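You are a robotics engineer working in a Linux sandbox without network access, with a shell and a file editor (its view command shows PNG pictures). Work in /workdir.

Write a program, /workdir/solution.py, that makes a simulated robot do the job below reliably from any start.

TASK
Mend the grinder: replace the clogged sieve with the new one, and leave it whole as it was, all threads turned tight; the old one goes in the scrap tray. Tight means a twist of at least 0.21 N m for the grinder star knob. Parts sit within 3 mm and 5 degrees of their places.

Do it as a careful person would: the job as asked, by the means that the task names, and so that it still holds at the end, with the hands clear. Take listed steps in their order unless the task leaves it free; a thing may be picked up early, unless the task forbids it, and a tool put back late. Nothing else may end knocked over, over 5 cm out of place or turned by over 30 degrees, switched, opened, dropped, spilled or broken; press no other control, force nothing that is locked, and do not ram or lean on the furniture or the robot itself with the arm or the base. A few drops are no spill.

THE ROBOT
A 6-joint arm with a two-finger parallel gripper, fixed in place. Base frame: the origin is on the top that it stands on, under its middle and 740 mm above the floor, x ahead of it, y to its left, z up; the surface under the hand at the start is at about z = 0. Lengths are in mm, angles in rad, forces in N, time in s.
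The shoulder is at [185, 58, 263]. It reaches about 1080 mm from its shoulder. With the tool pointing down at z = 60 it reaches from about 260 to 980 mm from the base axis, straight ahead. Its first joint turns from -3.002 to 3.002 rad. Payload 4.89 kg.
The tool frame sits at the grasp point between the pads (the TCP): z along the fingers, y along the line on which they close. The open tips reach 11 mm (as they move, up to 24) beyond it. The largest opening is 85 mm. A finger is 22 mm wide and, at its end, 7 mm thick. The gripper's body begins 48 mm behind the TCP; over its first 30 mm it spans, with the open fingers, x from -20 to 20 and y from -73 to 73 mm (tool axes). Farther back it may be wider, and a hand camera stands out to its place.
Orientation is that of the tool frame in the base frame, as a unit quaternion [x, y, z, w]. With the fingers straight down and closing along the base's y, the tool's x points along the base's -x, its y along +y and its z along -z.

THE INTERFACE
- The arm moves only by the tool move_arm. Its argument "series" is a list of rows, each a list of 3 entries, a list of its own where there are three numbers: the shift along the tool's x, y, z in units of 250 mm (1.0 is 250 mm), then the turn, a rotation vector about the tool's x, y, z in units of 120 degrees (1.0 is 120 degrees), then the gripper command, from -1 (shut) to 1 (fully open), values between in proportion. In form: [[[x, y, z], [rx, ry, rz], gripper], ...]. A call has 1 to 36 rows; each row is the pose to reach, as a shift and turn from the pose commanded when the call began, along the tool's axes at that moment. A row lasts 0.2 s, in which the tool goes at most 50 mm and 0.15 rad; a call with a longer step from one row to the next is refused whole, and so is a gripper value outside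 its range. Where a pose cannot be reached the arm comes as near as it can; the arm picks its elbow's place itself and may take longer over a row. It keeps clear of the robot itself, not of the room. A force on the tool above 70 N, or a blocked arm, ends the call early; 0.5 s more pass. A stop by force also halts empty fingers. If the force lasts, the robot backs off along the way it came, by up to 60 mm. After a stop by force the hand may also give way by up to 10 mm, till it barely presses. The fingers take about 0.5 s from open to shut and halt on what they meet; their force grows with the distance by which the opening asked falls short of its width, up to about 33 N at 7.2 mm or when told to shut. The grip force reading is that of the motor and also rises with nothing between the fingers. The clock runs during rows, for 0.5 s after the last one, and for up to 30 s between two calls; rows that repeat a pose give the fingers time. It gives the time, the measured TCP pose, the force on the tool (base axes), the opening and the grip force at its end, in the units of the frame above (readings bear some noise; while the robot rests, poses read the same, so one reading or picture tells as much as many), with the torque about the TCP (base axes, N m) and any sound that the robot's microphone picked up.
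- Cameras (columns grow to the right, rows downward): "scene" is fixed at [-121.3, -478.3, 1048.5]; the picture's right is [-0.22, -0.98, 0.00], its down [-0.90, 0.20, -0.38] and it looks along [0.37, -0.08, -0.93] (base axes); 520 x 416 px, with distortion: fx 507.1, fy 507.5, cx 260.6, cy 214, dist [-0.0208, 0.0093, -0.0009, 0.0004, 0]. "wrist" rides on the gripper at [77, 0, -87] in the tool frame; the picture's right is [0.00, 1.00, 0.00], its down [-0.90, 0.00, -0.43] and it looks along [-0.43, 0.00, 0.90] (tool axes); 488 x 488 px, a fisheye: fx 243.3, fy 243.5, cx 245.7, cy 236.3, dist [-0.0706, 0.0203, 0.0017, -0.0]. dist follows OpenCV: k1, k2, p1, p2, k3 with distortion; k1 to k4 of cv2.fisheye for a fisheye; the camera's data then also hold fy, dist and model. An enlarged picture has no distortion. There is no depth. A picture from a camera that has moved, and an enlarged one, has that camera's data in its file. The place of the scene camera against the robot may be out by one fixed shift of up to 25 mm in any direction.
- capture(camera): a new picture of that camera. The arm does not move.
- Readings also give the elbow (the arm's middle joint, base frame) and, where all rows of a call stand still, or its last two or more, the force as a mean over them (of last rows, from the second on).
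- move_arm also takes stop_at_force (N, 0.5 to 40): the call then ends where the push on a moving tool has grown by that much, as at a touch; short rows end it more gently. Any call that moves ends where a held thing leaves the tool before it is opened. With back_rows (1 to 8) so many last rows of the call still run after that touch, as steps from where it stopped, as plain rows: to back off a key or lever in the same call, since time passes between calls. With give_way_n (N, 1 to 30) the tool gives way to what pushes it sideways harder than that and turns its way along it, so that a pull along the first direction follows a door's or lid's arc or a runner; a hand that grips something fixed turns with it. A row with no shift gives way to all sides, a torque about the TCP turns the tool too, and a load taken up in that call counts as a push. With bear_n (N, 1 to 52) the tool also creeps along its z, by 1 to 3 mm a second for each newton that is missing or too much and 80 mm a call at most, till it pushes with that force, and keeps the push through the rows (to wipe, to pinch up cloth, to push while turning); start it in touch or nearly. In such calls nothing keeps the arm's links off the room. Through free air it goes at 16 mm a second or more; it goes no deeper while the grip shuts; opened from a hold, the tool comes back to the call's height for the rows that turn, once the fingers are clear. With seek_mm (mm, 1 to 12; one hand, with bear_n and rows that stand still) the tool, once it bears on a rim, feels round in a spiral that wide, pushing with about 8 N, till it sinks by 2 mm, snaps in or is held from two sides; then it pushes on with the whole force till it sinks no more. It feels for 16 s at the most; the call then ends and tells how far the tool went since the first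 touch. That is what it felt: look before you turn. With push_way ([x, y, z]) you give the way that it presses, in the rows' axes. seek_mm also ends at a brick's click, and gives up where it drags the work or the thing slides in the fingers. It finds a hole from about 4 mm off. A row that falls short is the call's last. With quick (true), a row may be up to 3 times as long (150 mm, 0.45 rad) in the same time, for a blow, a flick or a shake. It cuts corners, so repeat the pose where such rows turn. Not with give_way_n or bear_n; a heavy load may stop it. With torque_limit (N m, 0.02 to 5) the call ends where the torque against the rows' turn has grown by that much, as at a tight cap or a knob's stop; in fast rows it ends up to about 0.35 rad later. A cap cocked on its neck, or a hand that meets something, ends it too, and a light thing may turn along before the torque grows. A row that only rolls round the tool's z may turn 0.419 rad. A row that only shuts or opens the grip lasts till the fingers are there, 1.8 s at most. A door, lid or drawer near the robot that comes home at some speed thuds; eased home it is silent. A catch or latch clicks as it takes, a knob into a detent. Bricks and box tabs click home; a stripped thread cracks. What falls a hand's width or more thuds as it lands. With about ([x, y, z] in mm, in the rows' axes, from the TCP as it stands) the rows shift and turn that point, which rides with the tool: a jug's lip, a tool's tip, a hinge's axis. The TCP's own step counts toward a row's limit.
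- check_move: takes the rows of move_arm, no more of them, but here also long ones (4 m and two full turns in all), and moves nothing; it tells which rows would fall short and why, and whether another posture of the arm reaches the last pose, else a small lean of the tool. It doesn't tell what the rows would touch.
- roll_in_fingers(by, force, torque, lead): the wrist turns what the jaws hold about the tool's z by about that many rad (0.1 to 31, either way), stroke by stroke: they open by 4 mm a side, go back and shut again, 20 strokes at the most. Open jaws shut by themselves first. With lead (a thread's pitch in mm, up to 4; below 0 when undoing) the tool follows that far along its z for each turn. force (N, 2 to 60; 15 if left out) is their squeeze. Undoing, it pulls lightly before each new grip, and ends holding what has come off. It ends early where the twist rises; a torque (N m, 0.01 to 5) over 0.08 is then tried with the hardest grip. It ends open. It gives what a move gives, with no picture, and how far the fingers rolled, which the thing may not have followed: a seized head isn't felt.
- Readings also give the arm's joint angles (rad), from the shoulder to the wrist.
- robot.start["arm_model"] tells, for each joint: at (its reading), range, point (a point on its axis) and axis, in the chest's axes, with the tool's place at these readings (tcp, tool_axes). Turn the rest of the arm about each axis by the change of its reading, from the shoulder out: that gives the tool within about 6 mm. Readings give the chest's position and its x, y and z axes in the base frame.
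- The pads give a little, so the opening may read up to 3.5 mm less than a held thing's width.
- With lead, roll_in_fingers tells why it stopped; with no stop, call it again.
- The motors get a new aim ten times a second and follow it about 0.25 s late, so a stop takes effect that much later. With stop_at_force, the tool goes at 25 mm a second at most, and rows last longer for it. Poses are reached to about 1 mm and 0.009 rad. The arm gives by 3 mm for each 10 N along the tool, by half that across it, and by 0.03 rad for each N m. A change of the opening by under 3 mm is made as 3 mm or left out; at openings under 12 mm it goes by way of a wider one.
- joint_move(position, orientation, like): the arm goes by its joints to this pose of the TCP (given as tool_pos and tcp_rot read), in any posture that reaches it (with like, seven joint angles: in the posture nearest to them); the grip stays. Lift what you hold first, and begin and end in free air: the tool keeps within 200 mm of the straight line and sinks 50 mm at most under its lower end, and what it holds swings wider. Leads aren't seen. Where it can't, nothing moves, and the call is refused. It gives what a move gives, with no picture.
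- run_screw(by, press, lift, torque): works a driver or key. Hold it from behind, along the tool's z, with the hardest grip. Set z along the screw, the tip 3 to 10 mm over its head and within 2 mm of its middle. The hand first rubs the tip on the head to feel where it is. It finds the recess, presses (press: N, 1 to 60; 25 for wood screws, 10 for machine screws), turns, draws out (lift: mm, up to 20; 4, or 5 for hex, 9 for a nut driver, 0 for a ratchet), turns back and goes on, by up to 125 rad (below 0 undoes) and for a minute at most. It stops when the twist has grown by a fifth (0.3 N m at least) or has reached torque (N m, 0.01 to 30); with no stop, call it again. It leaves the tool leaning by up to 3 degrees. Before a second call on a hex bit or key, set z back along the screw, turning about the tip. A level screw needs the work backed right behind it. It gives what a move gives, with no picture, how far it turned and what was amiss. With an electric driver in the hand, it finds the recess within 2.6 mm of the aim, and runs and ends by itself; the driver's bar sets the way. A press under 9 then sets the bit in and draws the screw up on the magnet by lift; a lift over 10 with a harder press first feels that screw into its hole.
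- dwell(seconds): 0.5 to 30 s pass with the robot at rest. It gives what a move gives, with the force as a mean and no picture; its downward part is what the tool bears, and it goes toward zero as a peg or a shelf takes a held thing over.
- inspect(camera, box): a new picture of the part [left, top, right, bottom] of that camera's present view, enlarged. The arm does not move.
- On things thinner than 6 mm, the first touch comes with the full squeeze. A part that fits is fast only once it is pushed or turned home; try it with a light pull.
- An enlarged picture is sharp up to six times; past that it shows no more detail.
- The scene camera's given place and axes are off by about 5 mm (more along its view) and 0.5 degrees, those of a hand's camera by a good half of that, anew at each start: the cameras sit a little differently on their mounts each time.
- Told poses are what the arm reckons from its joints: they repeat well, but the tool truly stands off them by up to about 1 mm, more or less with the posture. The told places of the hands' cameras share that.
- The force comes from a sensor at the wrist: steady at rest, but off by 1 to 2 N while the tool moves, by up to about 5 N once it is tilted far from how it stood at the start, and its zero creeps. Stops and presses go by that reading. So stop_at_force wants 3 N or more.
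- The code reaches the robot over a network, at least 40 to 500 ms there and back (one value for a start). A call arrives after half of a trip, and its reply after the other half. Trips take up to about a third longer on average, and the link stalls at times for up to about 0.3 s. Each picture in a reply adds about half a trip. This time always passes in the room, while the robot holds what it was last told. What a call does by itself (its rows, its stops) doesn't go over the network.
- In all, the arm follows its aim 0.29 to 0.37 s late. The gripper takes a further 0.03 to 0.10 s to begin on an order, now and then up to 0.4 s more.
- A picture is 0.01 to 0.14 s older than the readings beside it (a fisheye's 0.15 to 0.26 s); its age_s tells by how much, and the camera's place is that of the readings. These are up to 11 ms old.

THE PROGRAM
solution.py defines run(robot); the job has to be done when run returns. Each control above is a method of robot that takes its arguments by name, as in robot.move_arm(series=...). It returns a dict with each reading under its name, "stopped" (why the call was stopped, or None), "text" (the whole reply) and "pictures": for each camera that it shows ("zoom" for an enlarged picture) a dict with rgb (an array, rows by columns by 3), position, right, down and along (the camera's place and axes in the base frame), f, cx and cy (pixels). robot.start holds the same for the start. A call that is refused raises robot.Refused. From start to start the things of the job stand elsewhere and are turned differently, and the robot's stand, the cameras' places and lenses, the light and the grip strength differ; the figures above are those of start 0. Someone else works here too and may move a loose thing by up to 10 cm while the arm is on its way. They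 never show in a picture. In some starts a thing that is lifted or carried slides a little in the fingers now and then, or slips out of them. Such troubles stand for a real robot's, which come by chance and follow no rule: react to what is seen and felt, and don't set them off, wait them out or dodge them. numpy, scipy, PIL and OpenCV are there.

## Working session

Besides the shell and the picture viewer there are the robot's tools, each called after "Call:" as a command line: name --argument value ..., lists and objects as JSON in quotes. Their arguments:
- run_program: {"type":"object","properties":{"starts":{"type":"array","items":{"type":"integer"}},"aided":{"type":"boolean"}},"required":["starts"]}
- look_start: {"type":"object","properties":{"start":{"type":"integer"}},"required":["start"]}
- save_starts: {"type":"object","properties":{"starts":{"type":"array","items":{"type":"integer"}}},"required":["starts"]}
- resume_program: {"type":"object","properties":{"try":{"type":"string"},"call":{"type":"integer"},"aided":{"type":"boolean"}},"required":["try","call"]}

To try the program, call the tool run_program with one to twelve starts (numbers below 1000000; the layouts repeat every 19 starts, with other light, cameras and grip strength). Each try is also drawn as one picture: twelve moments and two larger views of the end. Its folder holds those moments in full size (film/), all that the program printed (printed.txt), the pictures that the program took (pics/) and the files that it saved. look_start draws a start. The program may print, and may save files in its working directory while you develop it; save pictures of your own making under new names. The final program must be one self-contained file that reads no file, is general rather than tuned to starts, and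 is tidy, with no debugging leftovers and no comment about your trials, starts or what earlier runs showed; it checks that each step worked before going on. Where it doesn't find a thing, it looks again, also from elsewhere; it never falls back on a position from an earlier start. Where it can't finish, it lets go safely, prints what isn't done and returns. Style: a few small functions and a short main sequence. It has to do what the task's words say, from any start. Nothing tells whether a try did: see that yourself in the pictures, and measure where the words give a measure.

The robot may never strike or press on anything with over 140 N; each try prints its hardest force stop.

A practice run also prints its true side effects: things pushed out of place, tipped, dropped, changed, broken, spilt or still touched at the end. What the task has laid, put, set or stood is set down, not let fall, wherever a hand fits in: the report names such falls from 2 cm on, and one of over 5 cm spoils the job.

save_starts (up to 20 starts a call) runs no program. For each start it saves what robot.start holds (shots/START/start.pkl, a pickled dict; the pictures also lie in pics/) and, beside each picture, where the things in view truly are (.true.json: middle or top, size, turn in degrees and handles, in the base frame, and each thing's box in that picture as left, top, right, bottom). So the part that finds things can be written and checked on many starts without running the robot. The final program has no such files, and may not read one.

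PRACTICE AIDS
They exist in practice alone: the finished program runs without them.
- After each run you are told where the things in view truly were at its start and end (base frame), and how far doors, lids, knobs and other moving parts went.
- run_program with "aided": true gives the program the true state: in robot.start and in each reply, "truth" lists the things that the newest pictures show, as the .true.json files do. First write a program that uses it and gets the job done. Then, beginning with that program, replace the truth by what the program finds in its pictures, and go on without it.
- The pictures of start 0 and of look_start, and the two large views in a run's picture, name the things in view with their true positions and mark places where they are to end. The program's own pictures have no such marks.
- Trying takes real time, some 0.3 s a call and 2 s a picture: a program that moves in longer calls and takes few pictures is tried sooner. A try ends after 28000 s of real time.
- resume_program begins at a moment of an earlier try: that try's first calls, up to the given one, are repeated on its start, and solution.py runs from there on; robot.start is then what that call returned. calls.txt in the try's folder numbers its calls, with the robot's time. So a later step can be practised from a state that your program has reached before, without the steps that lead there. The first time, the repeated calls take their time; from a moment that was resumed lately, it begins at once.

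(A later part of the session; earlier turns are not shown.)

View /workdir/dev/sc_a.png

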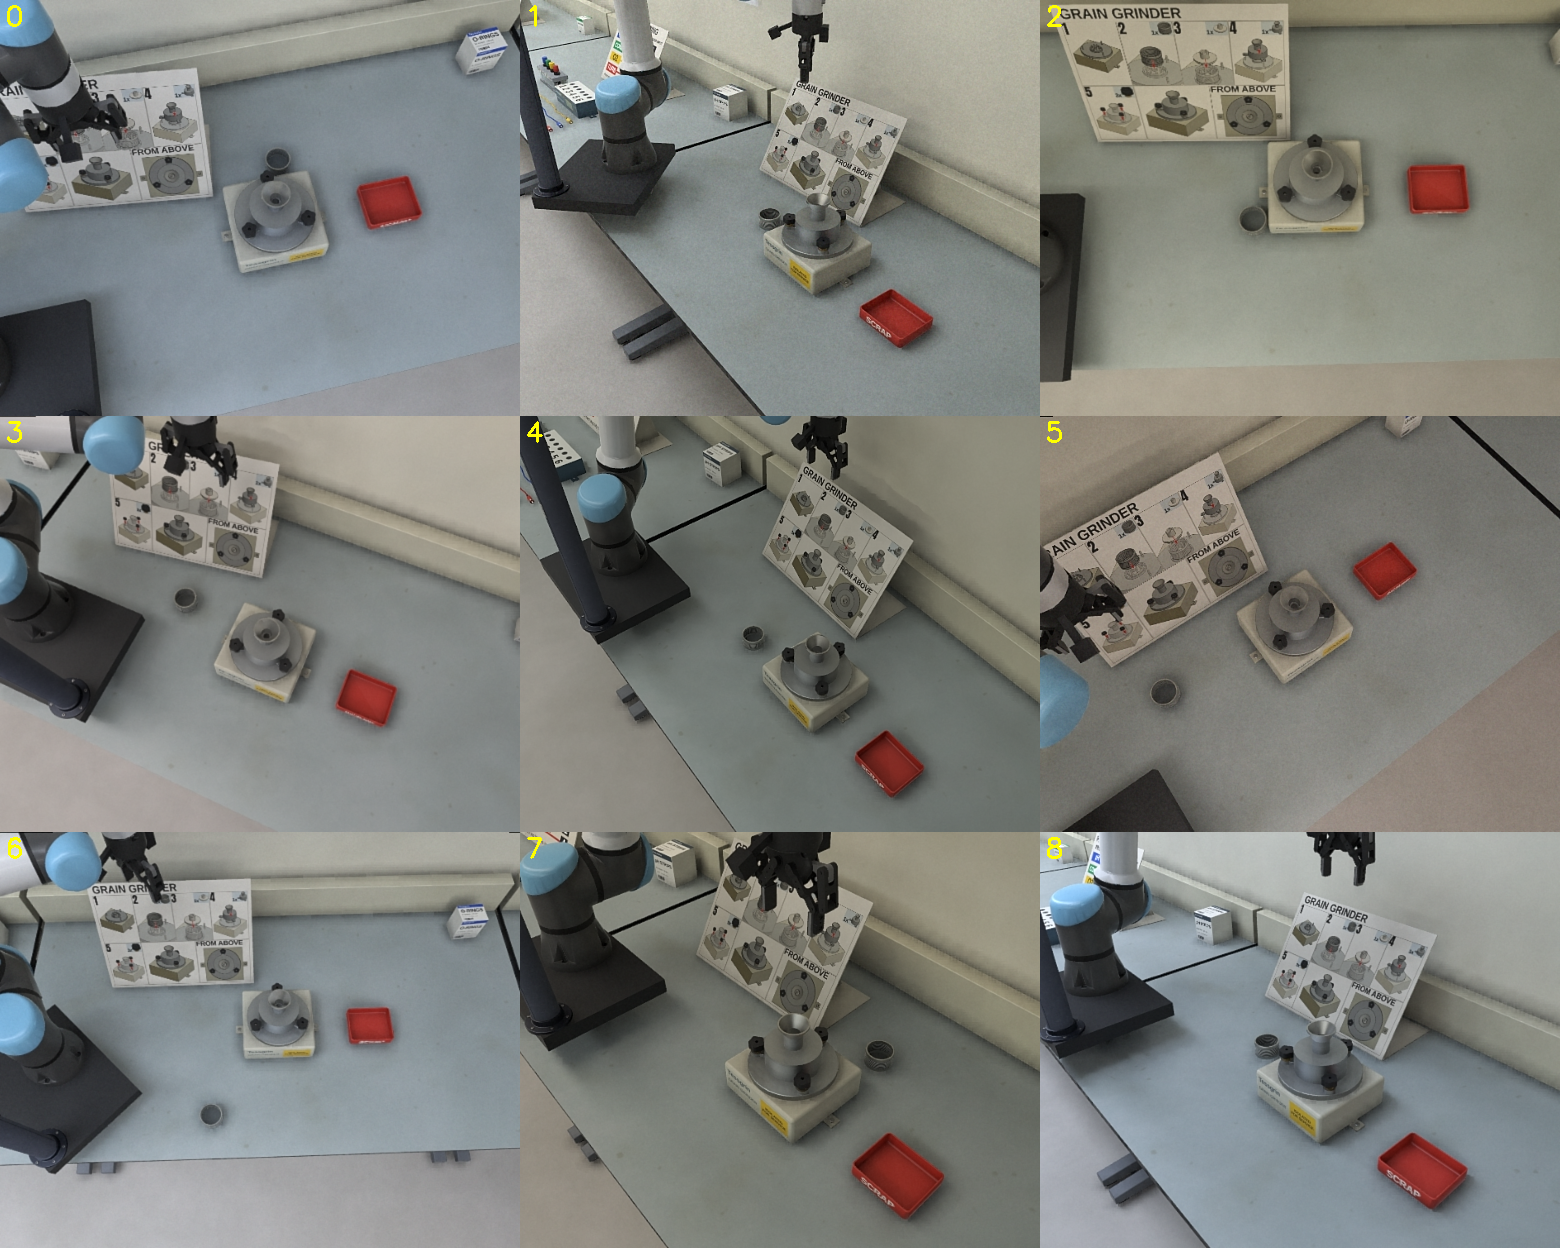

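View /workdir/dev/sc_b.png

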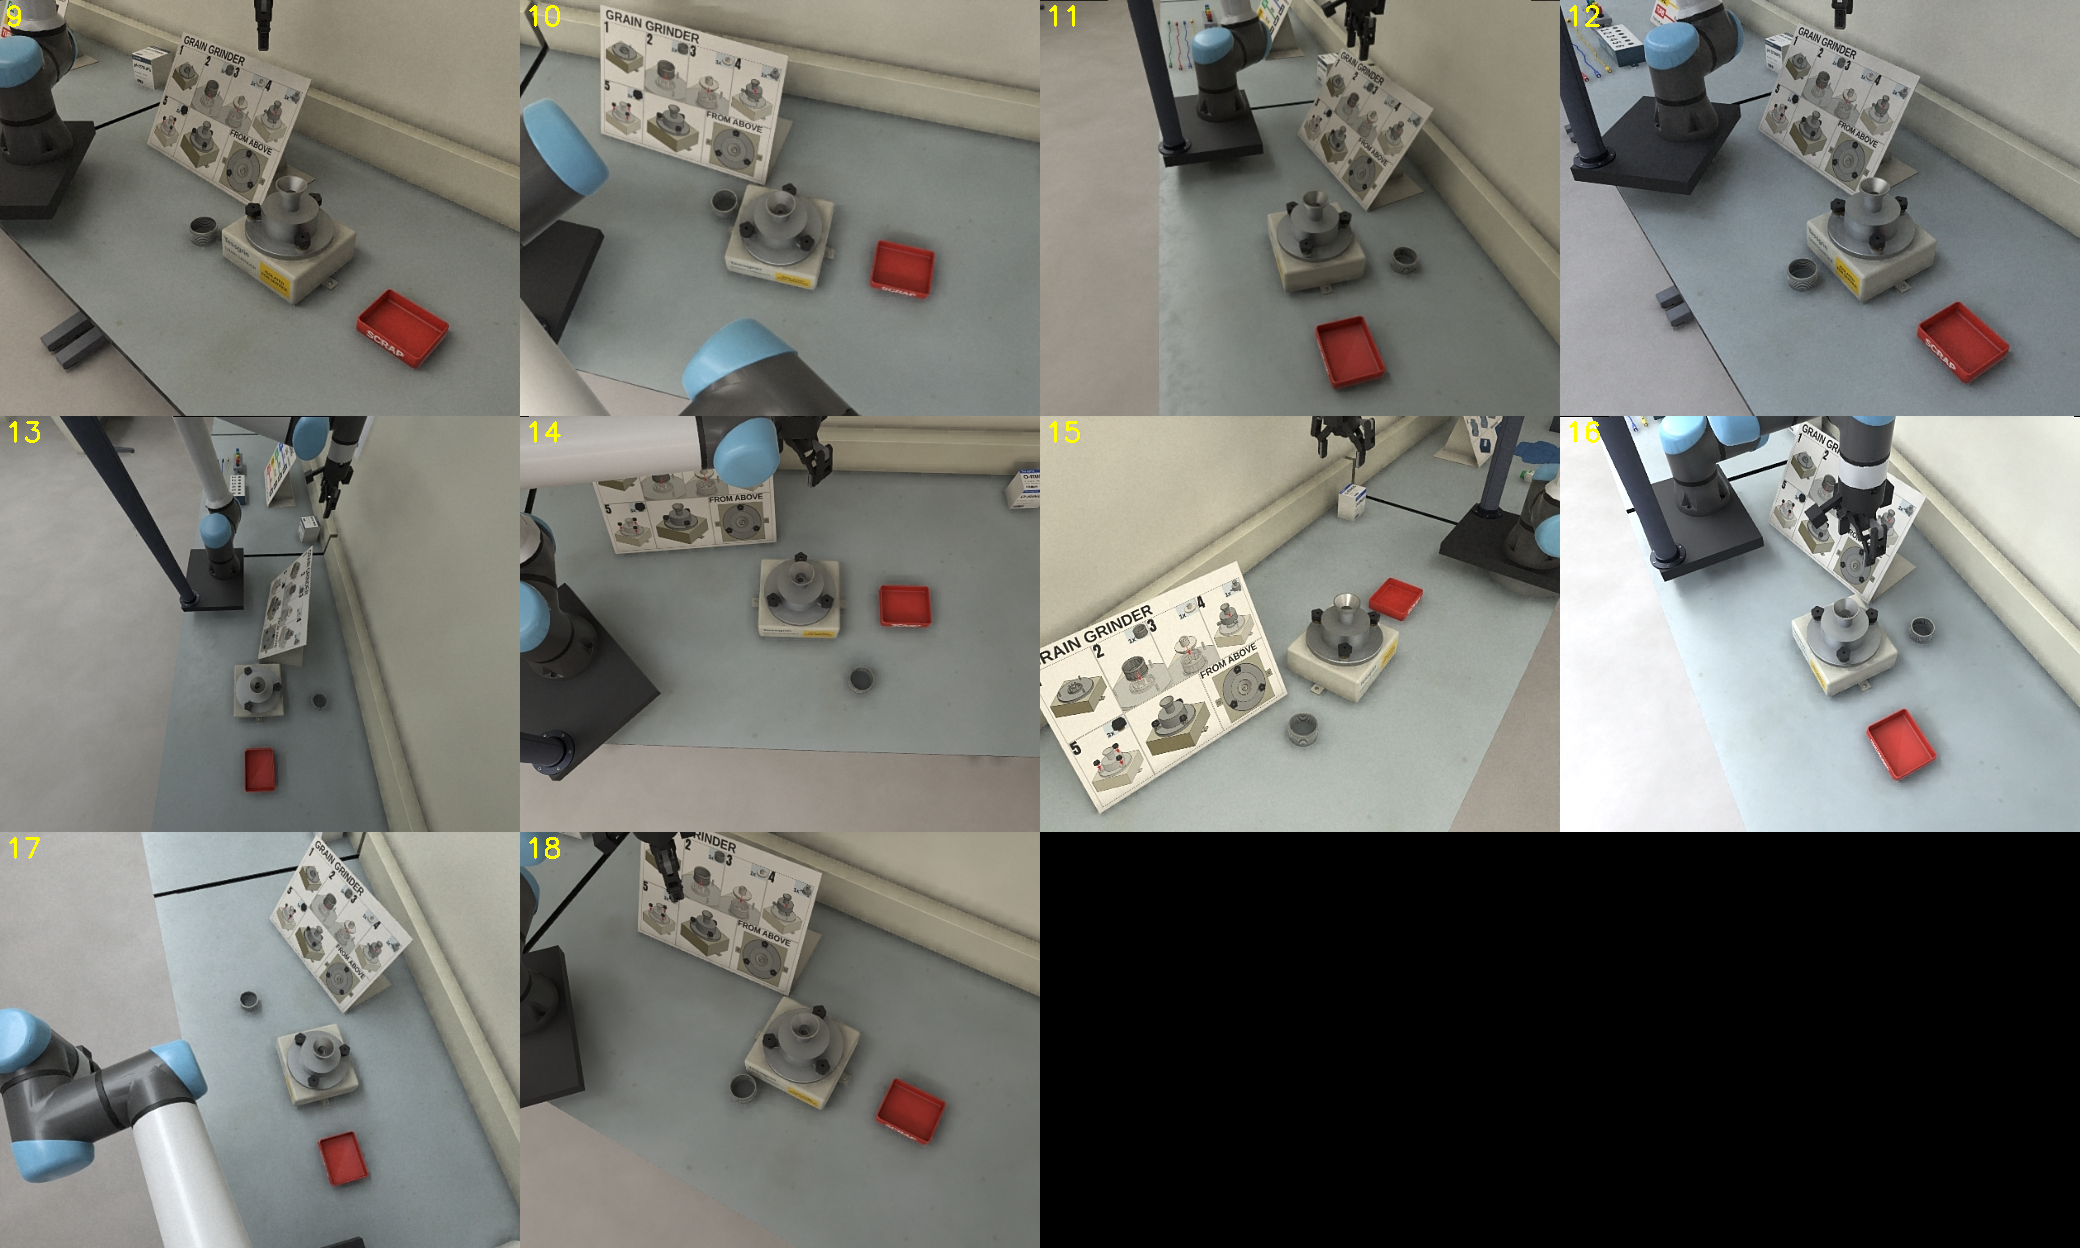

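View /workdir/dev/wr_a.png

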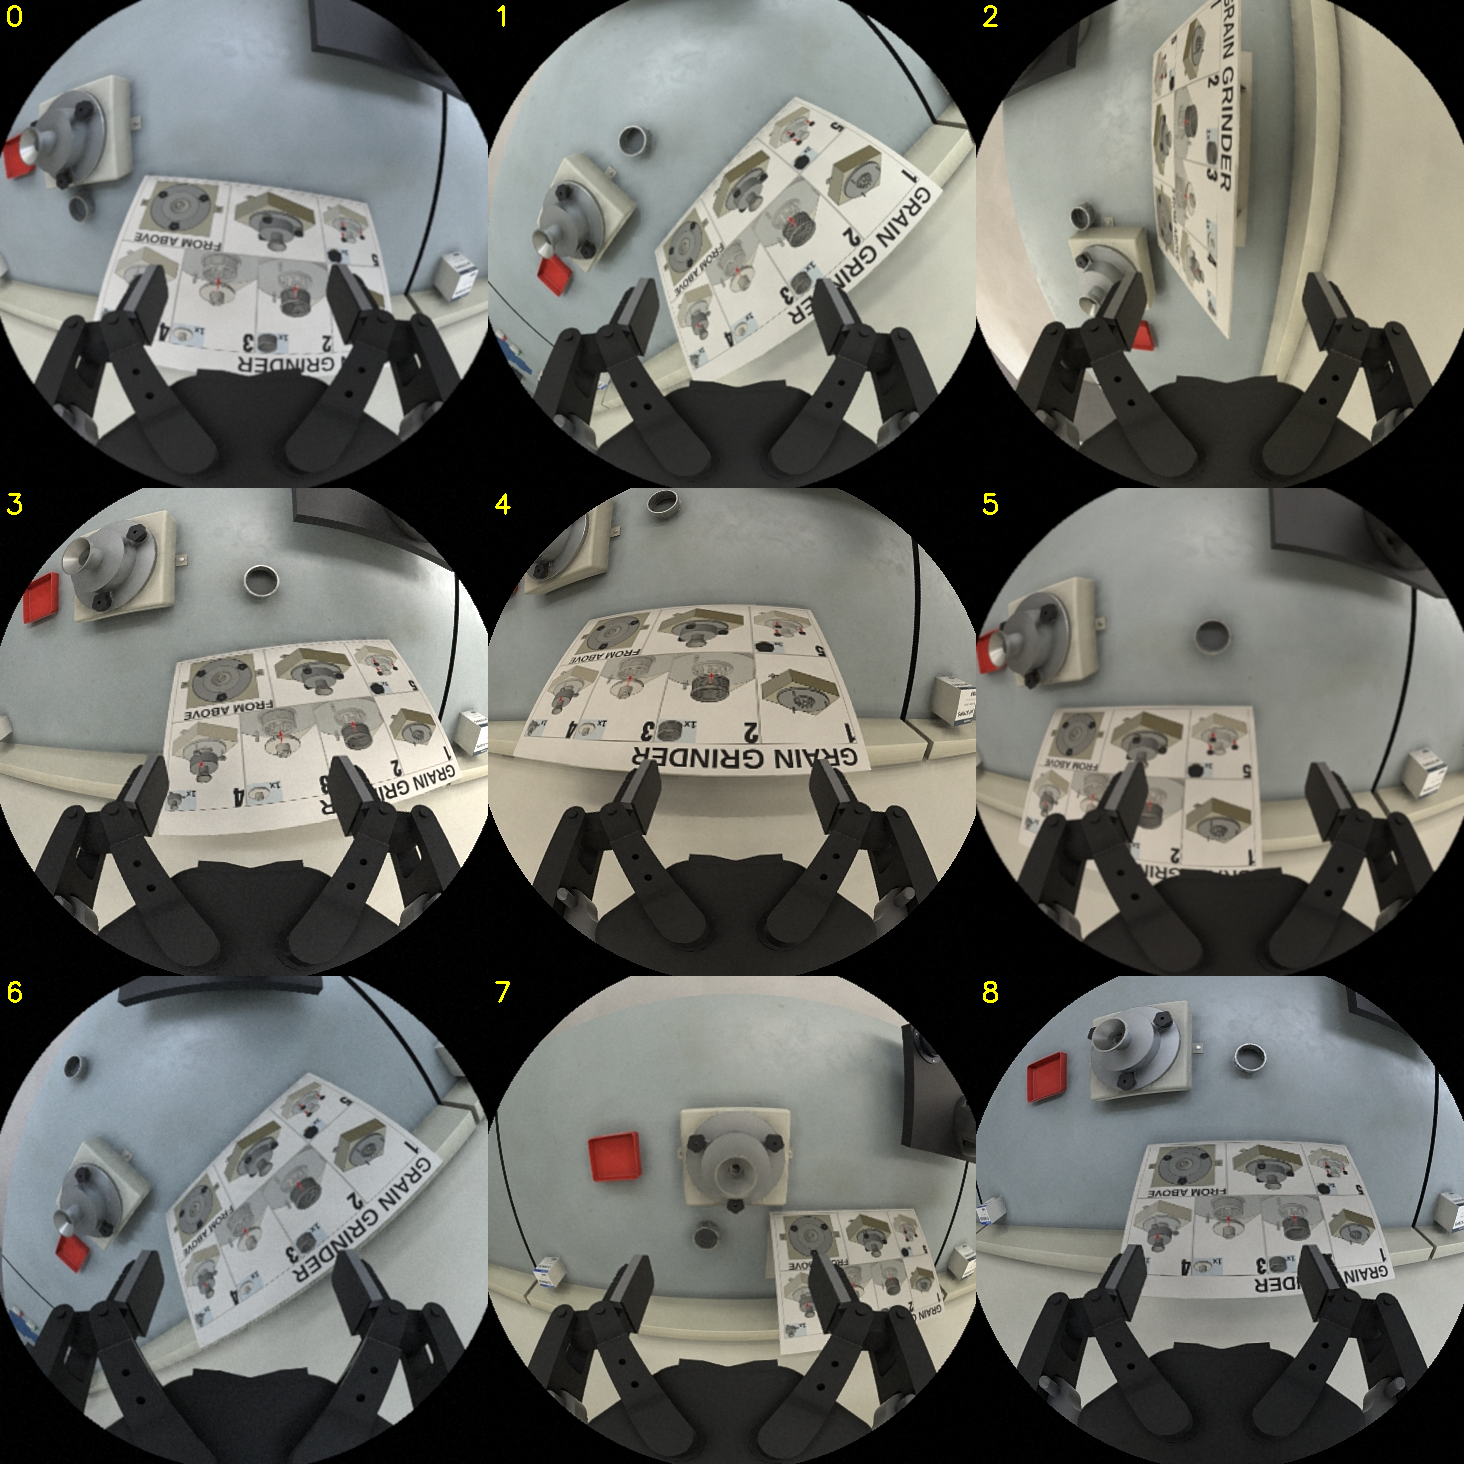

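```bash
cd /workdir; cat > solution.py <<'E'
import numpy as np, cv2
def run(robot):
    boxes=[(40,20,130,80),(70,15,160,90),(120,15,200,90),(180,15,250,90),(40,80,120,145),(100,80,190,145),(170,80,250,145),(215,125,340,240),(195,200,235,240),(360,155,440,225)]
    for b in boxes:
        r=robot.inspect(camera='scene',box=list(b))
        p=r['pictures']['zoom']
        print(r['text'], p['rgb'].shape, {k:v for k,v in p.items() if k!='rgb'})
E
```

```text
(no output)
```

Call:
run_program --starts '[2]' --aided true

```text
start 2: the program ran to its end; ended at 2 s after 10 calls; force stops 0; side effects: none; picture: runs/002_start2/film.png
truly, at the start (base frame, mm): new sieve middle [481.0, 88.0, 17.0], turned -158.0 degrees; feed throat middle [610.0, 153.0, 124.0], turned 0.0 degrees; grinder cover middle [610.0, 168.0, 128.0], turned 0.0 degrees; grinder star knob middle [610.0, 223.0, 101.0], turned 0.0 degrees; grinder star knob middle [549.0, 118.0, 101.0], turned 0.0 degrees; grinder star knob middle [671.0, 118.0, 101.0], turned 0.0 degrees; scrap tray top [870.0, 148.0, 4.0], turned 0.0 degrees; leaflet middle [353.0, 369.0, 133.0], turned -1.0 degrees
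truly, at the end (base frame, mm): new sieve middle [481.0, 88.0, 17.0], turned -158.0 degrees; feed throat middle [610.0, 153.0, 124.0], turned 0.0 degrees; grinder cover middle [610.0, 168.0, 128.0], turned 0.0 degrees; grinder star knob middle [610.0, 223.0, 101.0], turned 0.0 degrees; grinder star knob middle [549.0, 118.0, 101.0], turned 0.0 degrees; grinder star knob middle [671.0, 118.0, 101.0], turned 0.0 degrees; scrap tray top [870.0, 148.0, 4.0], turned 0.0 degrees; leaflet middle [353.0, 369.0, 133.0], turned -1.0 degrees
 array([-0.0218, -0.9698, -0.2429]), 'along': array([ 0.0055,  0.2429, -0.97  ]), 'f': 2744.7, 'cx': 1066.1, 'cy': 1101.1, 'age_s': 0.1}
5.53 times; it has an f, cx and cy of its own (417, 520, 3) {'position': array([ 557.2, -158.3, 1017.8]), 'right': array([ 0.9997, -0.0225,  0.    ]), 'down': array([-0.0218, -0.9698, -0.2429]), 'along': array([ 0.0055,  0.2429, -0.97  ]), 'f': 2750.7, 'cx': 817.6, 'cy': 1102.2, 'age_s': 0.096}
5.54 times; it has an f, cx and cy of its own (417, 520, 3) {'position': array([ 557.2, -158.3, 1017.8]), 'right': array([ 0.9997, -0.0225,  0.    ]), 'down': array([-0.0218, -0.9698, -0.2429]), 'along': array([ 0.0055,  0.2429, -0.97  ]), 'f': 2756.7, 'cx': 513.2, 'cy': 1103.6, 'age_s': 0.111}
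6.39 times; it has an f, cx and cy of its own (417, 520, 3) {'position': array([ 557.2, -158.3, 1017.8]), 'right': array([ 0.9997, -0.0225,  0.    ]), 'down': array([-0.0218, -0.9698, -0.2429]), 'along': array([ 0.0055,  0.2429, -0.97  ]), 'f': 3179.5, 'cx': 1418.1, 'cy': 858.3, 'age_s': 0.117}
5.75 times; it has an f, cx and cy of its own (417, 520, 3) {'position': array([ 557.2, -158.3, 1017.8]), 'right': array([ 0.9997, -0.0225,  0.    ]), 'down': array([-0.0218, -0.9698, -0.2429]), 'along': array([ 0.0055,  0.2429, -0.97  ]), 'f': 2860.2, 'cx': 925.7, 'cy': 792.3, 'age_s': 0.113}
6.41 times; it has an f, cx and cy of its own (417, 520, 3) {'position': array([ 557.2, -158.3, 1017.8]), 'right': array([ 0.9997, -0.0225,  0.    ]), 'down': array([-0.0218, -0.9698, -0.2429]), 'along': array([ 0.0055,  0.2429, -0.97  ]), 'f': 3191.7, 'cx': 584.8, 'cy': 859.4, 'age_s': 0.118}
3.63 times; it has an f, cx and cy of its own (417, 520, 3) {'position': array([ 557.2, -158.3, 1017.8]), 'right': array([ 0.9997, -0.0225,  0.    ]), 'down': array([-0.0218, -0.9698, -0.2429]), 'along': array([ 0.0055,  0.2429, -0.97  ]), 'f': 1807.4, 'cx': 198.6, 'cy': 322.8, 'age_s': 0.1}
10.43 times; it has an f, cx and cy of its own (417, 520, 3) {'position': array([ 557.2, -158.3, 1017.8]), 'right': array([ 0.9997, -0.0225,  0.    ]), 'down': array([-0.0218, -0.9698, -0.2429]), 'along': array([ 0.0055,  0.2429, -0.97  ]), 'f': 5193.8, 'cx': 735.9, 'cy': 145.9, 'age_s': 0.119}
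5.95 times; it has an f, cx and cy of its own (417, 520, 3) {'position': array([ 557.2, -158.3, 1017.8]), 'right': array([ 0.9997, -0.0225,  0.    ]), 'down': array([-0.0218, -0.9698, -0.2429]), 'along': array([ 0.0055,  0.2429, -0.97  ]), 'f': 2961.8, 'cx': -570.7, 'cy': 351.1, 'age_s': 0.091}
```

```bash
cd /workdir; ls -R runs/002_start2; cat runs/002_start2/calls.txt | head; head -c 1500 runs/002_start2/printed.txt; cat > dev/mont.py <<'E'
import sys, cv2, numpy as np
def mont(ims,n):
    h=max(i.shape[0] for i in ims); w=max(i.shape[1] for i in ims)
    ims=[cv2.copyMakeBorder(i,0,h-i.shape[0],0,w-i.shape[1],0) for i in ims]
    while len(ims)%n: ims.append(ims[0]*0)
    return np.vstack([np.hstack(ims[i:i+n]) for i in range(0,len(ims),n)])
if __name__=='__main__':
    out=sys.argv[1]; n=int(sys.argv[2]); ims=[]
    for f in sys.argv[3:]:
        im=cv2.imread(f); p=f.split('/'); cv2.putText(im,(p[1] if len(p)>2 else '')+' '+p[-1][:-4],(4,14),0,0.45,(0,255,255),1); ims.append(im)
    cv2.imwrite(out,mont(ims,n))
E
python3 dev/mont.py dev/a.png 4 runs/002_start2/pics/*zoom.png
```

```text
runs/002_start2:
calls.txt
film
film.png
pics
printed.txt
solution.py

runs/002_start2/film:
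00_0s.png
01_0s.png
02_0s.png
03_0s.png
04_0s.png
05_0s.png
06_2s.png
07_2s.png
08_2s.png
09_2s.png
10_2s.png
11_2s.png

runs/002_start2/pics:
000_scene.json
000_scene.png
000_wrist.json
000_wrist.png
001_zoom.json
001_zoom.png
002_zoom.json
002_zoom.png
003_zoom.json
003_zoom.png
004_zoom.json
004_zoom.png
005_zoom.json
005_zoom.png
006_zoom.json
006_zoom.png
007_zoom.json
007_zoom.png
008_zoom.json
008_zoom.png
009_zoom.json
009_zoom.png
010_zoom.json
010_zoom.png
1 0.1 s inspect
2 0.3 s inspect
3 0.6 s inspect
4 0.8 s inspect
5 1.1 s inspect
6 1.3 s inspect
7 1.5 s inspect
8 1.8 s inspect
9 2.0 s inspect
10 2.2 s inspect
5.71 times; it has an f, cx and cy of its own (417, 520, 3) {'position': array([ 557.2, -158.3, 1017.8]), 'right': array([ 0.9997, -0.0225,  0.    ]), 'down': array([-0.0218, -0.9698, -0.2429]), 'along': array([ 0.0055,  0.2429, -0.97  ]), 'f': 2844.5, 'cx': 1268.4, 'cy': 1148.2, 'age_s': 0.105}
5.51 times; it has an f, cx and cy of its own (417, 520, 3) {'position': array([ 557.2, -158.3, 1017.8]), 'right': array([ 0.9997, -0.0225,  0.    ]), 'down': array([-0.0218, -0.9698, -0.2429]), 'along': array([ 0.0055,  0.2429, -0.97  ]), 'f': 2744.7, 'cx': 1066.1, 'cy': 1101.1, 'age_s': 0.1}
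5.53 times; it has an f, cx and cy of its own (417, 520, 3) {'position': array([ 557.2, -158.3, 1017.8]), 'right': array([ 0.9997, -0.0225,  0.    ]), 'down': array([-0.0218, -0.9698, -0.2429]), 'along': array([ 0.0055,  0.2429, -0.97  ]), 'f': 2750.7, 'cx': 817.6, 'cy': 1102.2, 'age_s': 0.096}
5.54 times; it has an f, cx and cy of its own (417, 520, 3) {'position': array([ 557.2, -158.3, 1017.8]), 'right': array([ 0.9997, -0.0225,  0.    ]), 'down': array([-0.0218, -0.9698, -0.2429]), 'along': array([ 0.0055,  0.2429, -0.97  ]), 'f': 2756.7, 'cx': 513.2, 'cy': 1103.6, 'age_s': 0.111}
6.39 times; it has an f, cx and cy of its own (417, 520, 3) {'position': array([ 557.2, -158.3, 1017.8]), 'right': array([ 0.9997, -0.0225,  0.    ]), 'down': array([-0.0218, -0.9698, -0.2429]), 'along': array([ 0.0055,  0.2429, -0.97  ]), 'f': 3179.5, 'cx': 1418.1, 'cy': 858.3, 'age_s': 0.117}
5.75 times; it has a
```

View /workdir/dev/a.png

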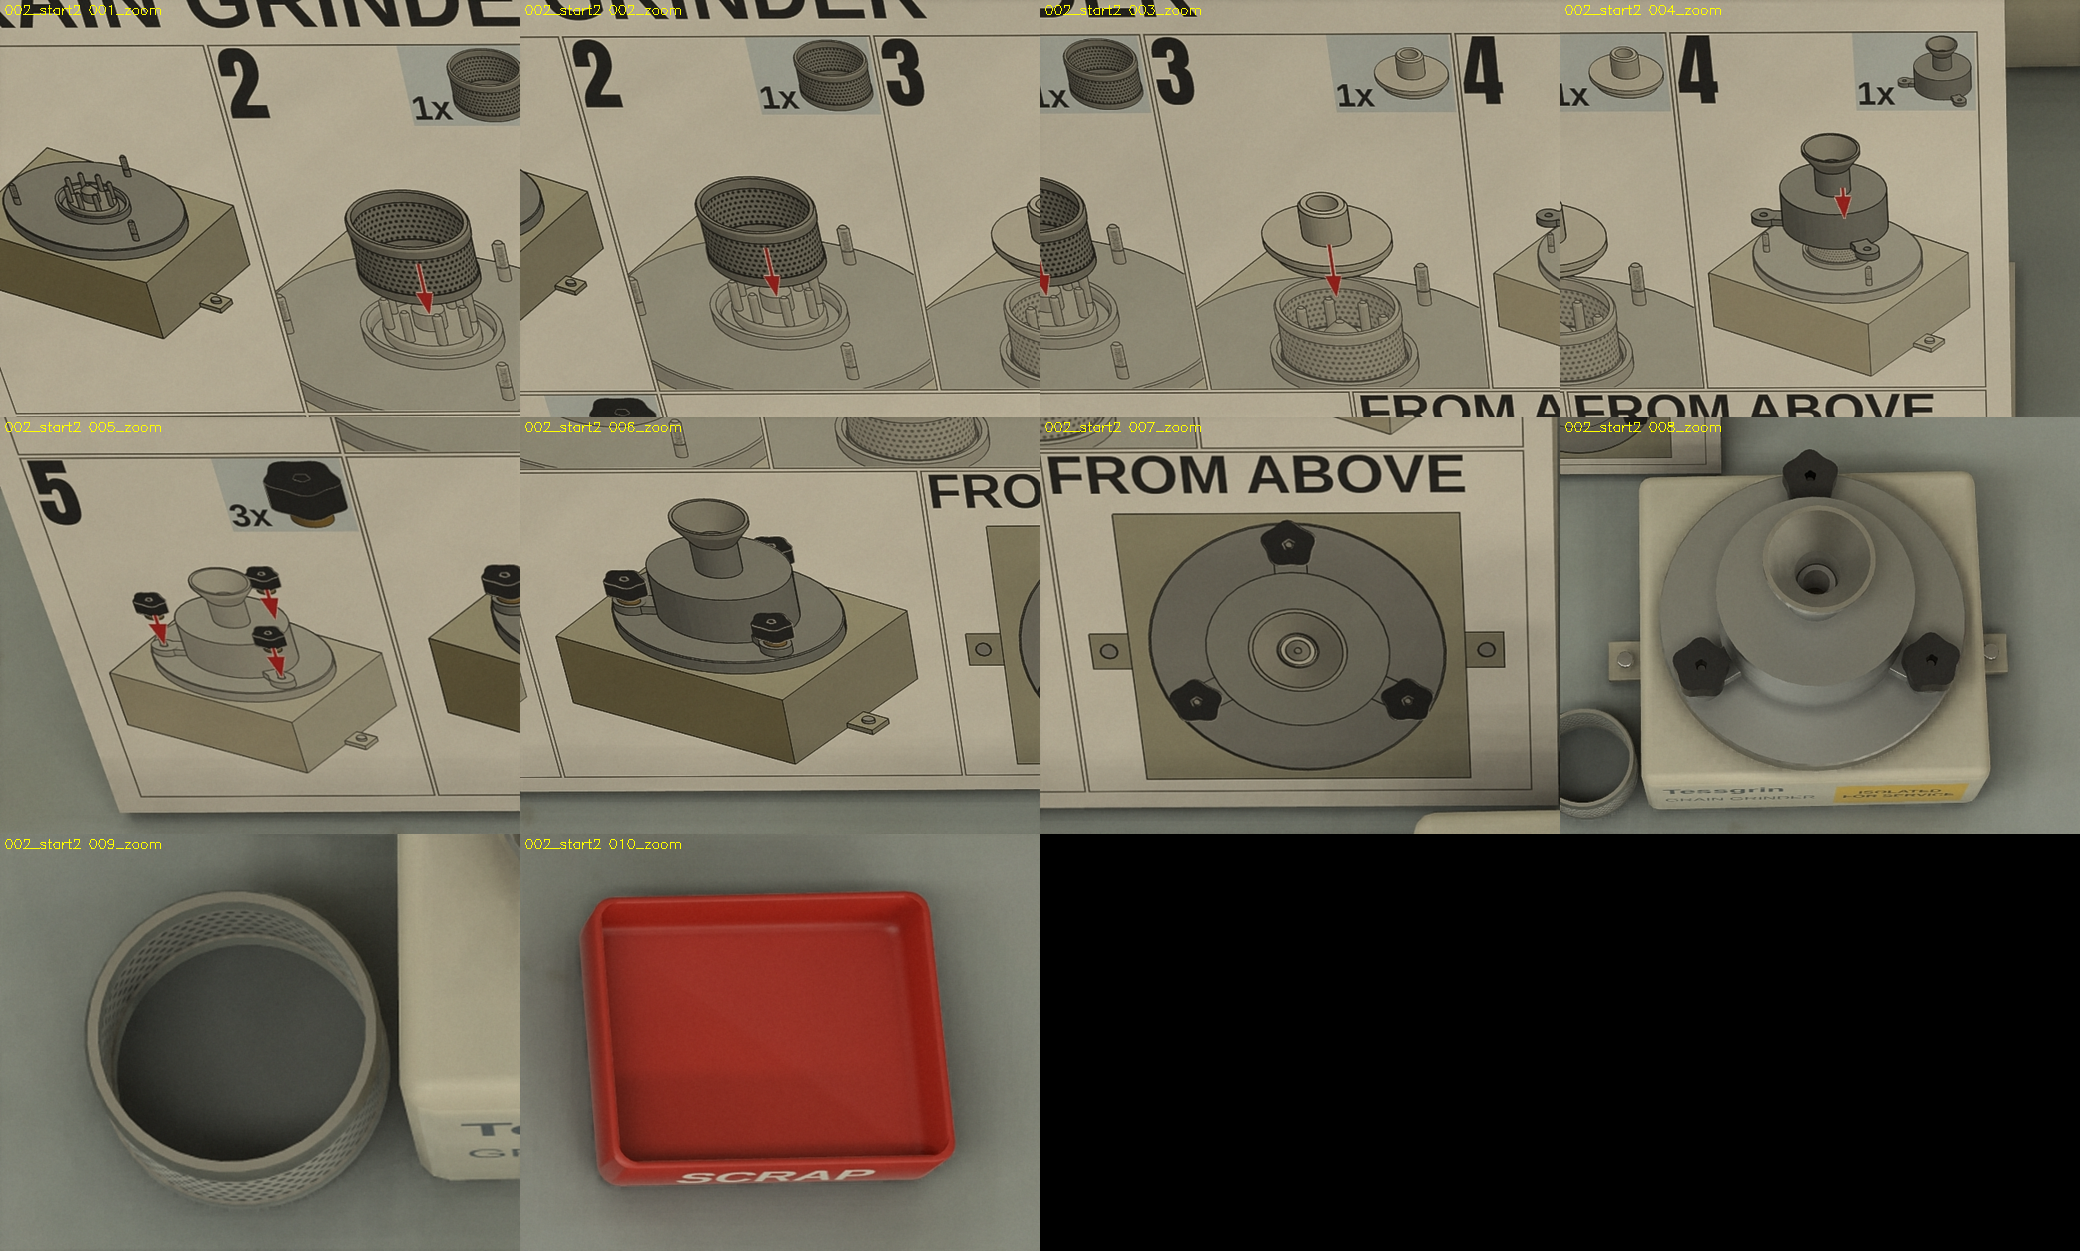

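```bash
cd /workdir; cat > dev/lib0.py <<'E'
import numpy as np, cv2, time, pickle, os
from scipy.spatial.transform import Rotation as Rot

def down(yaw, tilt=0.0):
    """tool z down; tool x (camera side) along yaw; tilt about tool y"""
    c,s=np.cos(yaw),np.sin(yaw)
    return np.array([[c,s,0],[s,-c,0],[0,0,-1.]])@Rot.from_rotvec([0,tilt,0]).as_matrix()

class Arm:
    def __init__(s,robot):
        s.robot=robot; s.take(robot.start); s.g=np.clip(robot.start['gripper_width']/42.5-1,-1,1)
    def take(s,r):
        s.r=r; s.p=np.array(r['tool_pos'],float); s.R=Rot.from_quat(r['tcp_rot']).as_matrix(); return r
    def log(s,tag):
        r=s.r
        print(tag,'t',r['clock'],'p',r['tool_pos'],'yaw %.1f'%np.degrees(np.arctan2(s.R[1,0],s.R[0,0])),'F',r['ft_force'],'T',r['torque'],'w',r['gripper_width'],'gf',r['grasp_force'],'stop',r['stopped'])
    def rows(s,way,step=45,ang=0.14):
        rows=[];p0,R0=s.p,s.R
        for p,R,g in way:
            p=np.array(p,float); rv=Rot.from_matrix(R0.T@R).as_rotvec()
            n=max(1,int(np.ceil(max(np.linalg.norm(p-p0)/step,np.linalg.norm(rv)/ang))))
            for i in range(1,n+1):
                q=p0+(p-p0)*i/n; Q=R0@Rot.from_rotvec(rv*i/n).as_matrix()
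                rows.append([list(s.R.T@(q-s.p)/250),list(Rot.from_matrix(s.R.T@Q).as_rotvec()/np.radians(120)),float(g)])
            p0,R0=p,R
        return rows
    def go(s,p=None,R=None,w=None,step=45,hold=0,**kw):
        p=s.p if p is None else p; R=s.R if R is None else R
        if w is not None: s.g=w/42.5-1
        while True:
            rows=s.rows([(p,R,s.g)]*(1+hold),step)
            s.take(s.robot.move_arm(series=rows[:36],**kw))
            if len(rows)<=36 or s.r['stopped']: return s.r
E
cat > dev/t1.py <<'E'
def run(robot):
    print(os.getcwd(), os.listdir('.'))
    a=Arm(robot)
    print(robot.start['truth'])
    c=np.array([610,153.,0])
    t=time.time()
    a.go([500,153,380],down(np.pi)); print(time.time()-t, a.r['text'], a.r.keys(), a.r['pictures'].keys())
    t=time.time()
    a.go(c+[0,0,230],down(np.pi)); print(time.time()-t); a.log('over')
    t=time.time()
    r=robot.inspect(camera='wrist',box=[145,100,345,300]); print(time.time()-t,r['text'],{k:v for k,v in r['pictures']['zoom'].items() if k!='rgb'})
    # side view
    a.go(c+[0,-190,260],down(-np.pi/2)); a.log('side')
    a.go(c+[0,-190,120],down(-np.pi/2,-0.7)); a.log('side')
    r=robot.inspect(camera='wrist',box=[145,80,345,280])
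    r=robot.inspect(camera='wrist',box=[165,150,245,230])
    a.go(c+[0,-190,260],down(-np.pi/2)); a.log('side')
E
cat dev/lib0.py dev/t1.py > solution.py
```

```text
(no output)
```

Call:
run_program --starts '[2]' --aided true

```text
start 2: the program ran to its end; ended at 12 s after 8 calls; force stops 0; side effects: none; picture: runs/003_start2/film.png
truly, at the start (base frame, mm): new sieve middle [481.0, 88.0, 17.0], turned -158.0 degrees; feed throat middle [610.0, 153.0, 124.0], turned 0.0 degrees; grinder cover middle [610.0, 168.0, 128.0], turned 0.0 degrees; grinder star knob middle [610.0, 223.0, 101.0], turned 0.0 degrees; grinder star knob middle [549.0, 118.0, 101.0], turned 0.0 degrees; grinder star knob middle [671.0, 118.0, 101.0], turned 0.0 degrees; scrap tray top [870.0, 148.0, 4.0], turned 0.0 degrees; leaflet middle [353.0, 369.0, 133.0], turned -1.0 degrees
truly, at the end (base frame, mm): new sieve middle [481.0, 88.0, 17.0], turned -158.0 degrees; feed throat middle [610.0, 153.0, 124.0], turned 0.0 degrees; grinder cover middle [610.0, 168.0, 128.0], turned 0.0 degrees; grinder star knob middle [610.0, 223.0, 101.0], turned 0.0 degrees; grinder star knob middle [549.0, 118.0, 101.0], turned 0.0 degrees; grinder star knob middle [671.0, 118.0, 101.0], turned 0.0 degrees; scrap tray top [870.0, 148.0, 4.0], turned 0.0 degrees; scrap tray middle [870.0, 148.0, 14.0], turned 0.0 degrees
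 [481.0, 88.0, 17.0], 'size': [58.0, 57.0, 34.0], 'yaw': -158.0, 'tilt': 0, 'foot_top_z': [0.0, 34.0]}, {'name': 'feed throat', 'centre': [610.0, 153.0, 124.0], 'size': [58.0, 58.0, 28.0], 'yaw': 0.0, 'tilt': 0, 'foot_top_z': [110.0, 138.0]}, {'name': 'grinder cover', 'centre': [610.0, 168.0, 128.0], 'size': [144.0, 134.0, 93.0], 'yaw': 0.0, 'tilt': 0, 'foot_top_z': [82.0, 175.0]}, {'name': 'grinder star knob', 'centre': [610.0, 223.0, 101.0], 'size': [31.0, 29.0, 21.0], 'yaw': 0.0, 'tilt': 0, 'foot_top_z': [90.0, 111.0]}, {'name': 'grinder star knob', 'centre': [549.0, 118.0, 101.0], 'size': [31.0, 29.0, 21.0], 'yaw': 0.0, 'tilt': 0, 'foot_top_z': [90.0, 111.0]}, {'name': 'grinder star knob', 'centre': [671.0, 118.0, 101.0], 'size': [31.0, 29.0, 21.0], 'yaw': 0.0, 'tilt': 0, 'foot_top_z': [90.0, 111.0]}, {'name': 'scrap tray', 'top': [870.0, 148.0, 4.0], 'size': [104.0, 84.0], 'yaw': 0.0}, {'name': 'leaflet', 'centre': [353.0, 369.0, 133.0], 'size': [420.0, 193.0, 265.0], 'yaw': -1.0, 'tilt': 0, 'foot_top_z': [0.0, 265.0]}]
0.5402736663818359 clock: 2.1
tool_pos: [499.8, 152.8, 380.4]
tcp_rot: [0.0, 1.0, 0.002, 0.0]
ft_force: [-0.4, 0.2, 0.3]
torque: [-0.06, -0.05, -0.01]
gripper_width: 85.2
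grasp_force: 0.1
joint angles: [0.04, -0.098, 0.0, 1.831, 1.733, 1.567, 0.04]
elbow: [18.1, 5.2, 685.9]
joints allow a turn about the tool's z of: [2.967, -2.967]
chest position: [0.1, 0.0, 263.0]
chest axes: [[1.0, -0.0001, 0.0], [0.0001, 1.0, 0.0], [0.0, 0.0, 1.0]] dict_keys(['stopped', 'text', 'clock', 'tool_pos', 'tcp_rot', 'ft_force', 'torque', 'gripper_width', 'grasp_force', 'joint angles', 'elbow', "joints allow a turn about the tool's z of", 'chest position', 'chest axes', 'truth', 'pictures']) dict_keys([])
0.45694589614868164
over t 3.9 p [609.9, 152.5, 229.2] yaw 180.0 F [0.9, -0.3, 0.8] T [0.03, 0.15, 0.0] w 85.2 gf 0.1 stop None
0.5295217037200928 1.95 times; it has an f, cx and cy of its own {'position': array([533.1, 153.2, 316.1]), 'right': array([1.8e-03, 1.0e+00, 1.0e-04]), 'down': array([ 0.9036, -0.0016,  0.4284]), 'along': array([ 4.284e-01, -7.000e-04, -9.036e-01]), 'f': 473.3, 'cx': 245.8, 'cy': 341.4, 'age_s': 0.186}
side t 7.4 p [609.1, -37.2, 261.2] yaw -89.9 F [0.8, 0.6, -0.2] T [-0.08, 0.14, -0.02] w 85.2 gf 0.0 stop None
side t 9.2 p [610.6, -37.7, 120.3] yaw -89.9 F [-0.3, -1.3, 0.3] T [0.13, -0.04, -0.05] w 85.2 gf 0.0 stop None
side t 11.4 p [610.1, -36.6, 260.3] yaw -90.2 F [0.6, 0.0, 0.3] T [0.02, 0.11, -0.03] w 85.2 gf 0.0 stop None
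```

```bash
cd /workdir; d=$(ls -d runs/* | tail -1); cat $d/printed.txt; ls $d/pics; python3 dev/mont.py dev/a.png 4 $d/pics/*{wrist,zoom}.png
```

```text
/workdir/runs/003_start2 ['.link', 'solution.py', 'printed.txt', 'pics']
[{'name': 'new sieve', 'centre': [481.0, 88.0, 17.0], 'size': [58.0, 57.0, 34.0], 'yaw': -158.0, 'tilt': 0, 'foot_top_z': [0.0, 34.0]}, {'name': 'feed throat', 'centre': [610.0, 153.0, 124.0], 'size': [58.0, 58.0, 28.0], 'yaw': 0.0, 'tilt': 0, 'foot_top_z': [110.0, 138.0]}, {'name': 'grinder cover', 'centre': [610.0, 168.0, 128.0], 'size': [144.0, 134.0, 93.0], 'yaw': 0.0, 'tilt': 0, 'foot_top_z': [82.0, 175.0]}, {'name': 'grinder star knob', 'centre': [610.0, 223.0, 101.0], 'size': [31.0, 29.0, 21.0], 'yaw': 0.0, 'tilt': 0, 'foot_top_z': [90.0, 111.0]}, {'name': 'grinder star knob', 'centre': [549.0, 118.0, 101.0], 'size': [31.0, 29.0, 21.0], 'yaw': 0.0, 'tilt': 0, 'foot_top_z': [90.0, 111.0]}, {'name': 'grinder star knob', 'centre': [671.0, 118.0, 101.0], 'size': [31.0, 29.0, 21.0], 'yaw': 0.0, 'tilt': 0, 'foot_top_z': [90.0, 111.0]}, {'name': 'scrap tray', 'top': [870.0, 148.0, 4.0], 'size': [104.0, 84.0], 'yaw': 0.0}, {'name': 'leaflet', 'centre': [353.0, 369.0, 133.0], 'size': [420.0, 193.0, 265.0], 'yaw': -1.0, 'tilt': 0, 'foot_top_z': [0.0, 265.0]}]
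0.5402736663818359 clock: 2.1
tool_pos: [499.8, 152.8, 380.4]
tcp_rot: [0.0, 1.0, 0.002, 0.0]
ft_force: [-0.4, 0.2, 0.3]
torque: [-0.06, -0.05, -0.01]
gripper_width: 85.2
grasp_force: 0.1
joint angles: [0.04, -0.098, 0.0, 1.831, 1.733, 1.567, 0.04]
elbow: [18.1, 5.2, 685.9]
joints allow a turn about the tool's z of: [2.967, -2.967]
chest position: [0.1, 0.0, 263.0]
chest axes: [[1.0, -0.0001, 0.0], [0.0001, 1.0, 0.0], [0.0, 0.0, 1.0]] dict_keys(['stopped', 'text', 'clock', 'tool_pos', 'tcp_rot', 'ft_force', 'torque', 'gripper_width', 'grasp_force', 'joint angles', 'elbow', "joints allow a turn about the tool's z of", 'chest position', 'chest axes', 'truth', 'pictures']) dict_keys([])
0.45694589614868164
over t 3.9 p [609.9, 152.5, 229.2] yaw 180.0 F [0.9, -0.3, 0.8] T [0.03, 0.15, 0.0] w 85.2 gf 0.1 stop None
0.5295217037200928 1.95 times; it has an f, cx and cy of its own {'position': array([533.1, 153.2, 316.1]), 'right': array([1.8e-03, 1.0e+00, 1.0e-04]), 'down': array([ 0.9036, -0.0016,  0.4284]), 'along': array([ 4.284e-01, -7.000e-04, -9.036e-01]), 'f': 473.3, 'cx': 245.8, 'cy': 341.4, 'age_s': 0.186}
side t 7.4 p [609.1, -37.2, 261.2] yaw -89.9 F [0.8, 0.6, -0.2] T [-0.08, 0.14, -0.02] w 85.2 gf 0.0 stop None
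side t 9.2 p [610.6, -37.7, 120.3] yaw -89.9 F [-0.3, -1.3, 0.3] T [0.13, -0.04, -0.05] w 85.2 gf 0.0 stop None
side t 11.4 p [610.1, -36.6, 260.3] yaw -90.2 F [0.6, 0.0, 0.3] T [0.02, 0.11, -0.03] w 85.2 gf 0.0 stop None
000_scene.json
000_scene.png
000_wrist.json
000_wrist.png
003_zoom.json
003_zoom.png
007_zoom.json
007_zoom.png
008_zoom.json
008_zoom.png
```

View /workdir/dev/a.png

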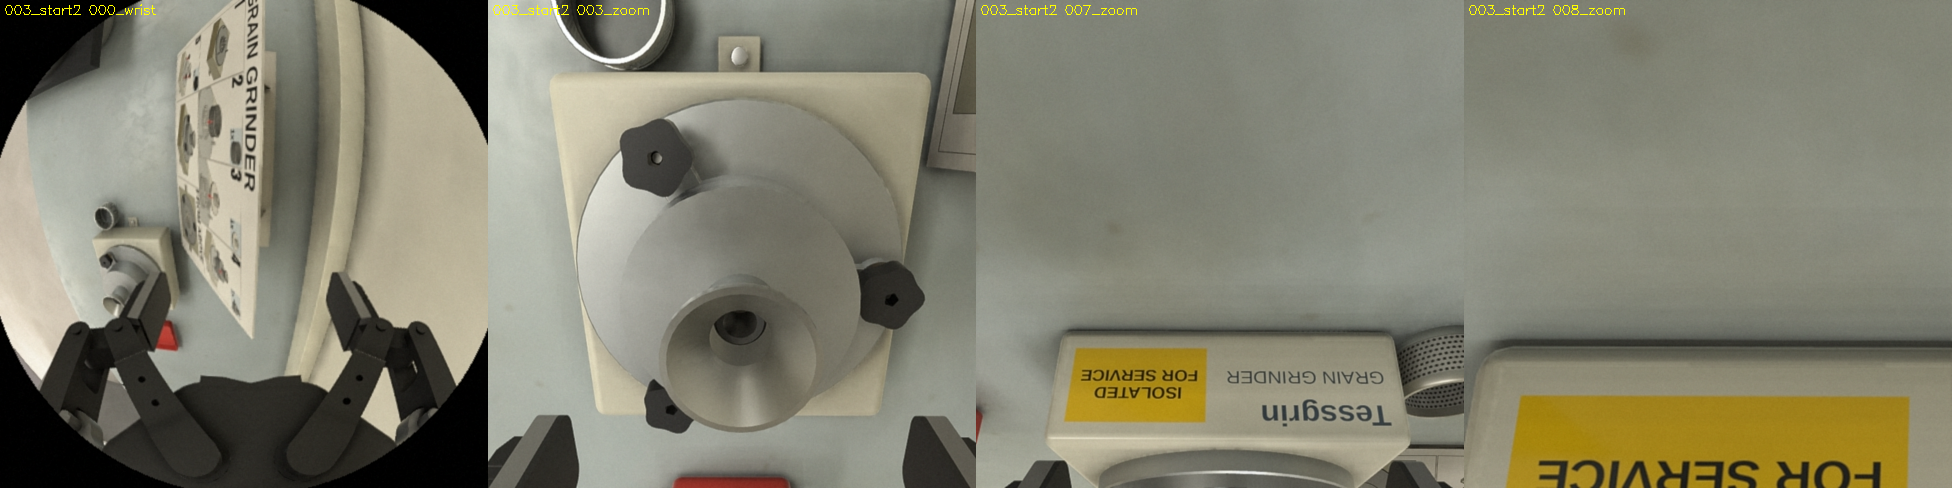

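```bash
cd /workdir; cat >> dev/lib0.py <<'E'

def axes(c): return np.array([c['right'],c['down'],c['along']],float)
def project(c,P):
    q=(np.asarray(P,float)-np.array(c['position']))@axes(c).T
    x,y=q[...,0]/q[...,2],q[...,1]/q[...,2]
    m=c.get('model')
    if m=='fisheye':
        rr=np.hypot(q[...,0],q[...,1])+1e-9; th=np.arctan2(rr,q[...,2]); k=c['dist']
        d=th*(1+k[0]*th**2+k[1]*th**4+k[2]*th**6+k[3]*th**8); x,y=q[...,0]/rr*d,q[...,1]/rr*d
    elif m=='radial':
        k1,k2,p1,p2,k3=c['dist']; r2=x*x+y*y; s=1+k1*r2+k2*r2**2+k3*r2**3
        x,y=x*s+2*p1*x*y+p2*(r2+2*x*x),y*s+p1*(r2+2*y*y)+2*p2*x*y
    return np.stack([c['f']*x+c['cx'],c.get('fy',c['f'])*y+c['cy']],-1)
def wristcam(a):
    s=a.robot.start; c=dict(s['pictures']['wrist']); R0=Rot.from_quat(s['tcp_rot']).as_matrix(); T=a.R@R0.T
    c['position']=a.p+T@(np.array(c['position'])-s['tool_pos'])
    for k in('right','down','along'): c[k]=T@np.array(c[k])
    return c
def zoom(a,P,rad,camera='wrist'):
    c=wristcam(a) if camera=='wrist' else a.robot.start['pictures']['scene']
    u=project(c,P); h=rad*c['f']/np.linalg.norm(np.array(P)-c['position'])
    H,W=c['rgb'].shape[:2]
    box=[max(0,u[0]-h),max(0,u[1]-h),min(W,u[0]+h),min(H,u[1]+h)]
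    return a.robot.inspect(camera=camera,box=[int(round(b)) for b in box])['pictures']['zoom']
E
cat > dev/t1.py <<'E'
def run(robot):
    a=Arm(robot)
    c=np.array([610,153.,0])
    a.go([500,153,380],down(np.pi))
    a.go(c+[0,-190,260],down(-np.pi/2)); a.log('side')
    a.go(c+[-40,-160,130],down(-np.pi/2,0.9)); a.log('side')
    robot.capture(camera='wrist')
    zoom(a,c+[0,0,120],100)
    zoom(a,c+[-61,-35,95],30)
    zoom(a,c+[0,0,155],40)
    a.go(c+[0,-190,260],down(-np.pi/2)); a.log('side')
    a.go(c+[-61,-35,200],down(np.radians(210))); a.log('knob')
    zoom(a,c+[-61,-35,111],30)
    a.go(c+[-61,-35,150],down(np.radians(210))); a.log('knob')
    zoom(a,c+[-61,-35,111],30)
    a.go(w=35,hold=3)
    robot.capture(camera='wrist')
    zoom(a,a.p,40)
    zoom(a,a.p,120,'scene')
E
cat dev/lib0.py dev/t1.py > solution.py
```

```text
(no output)
```

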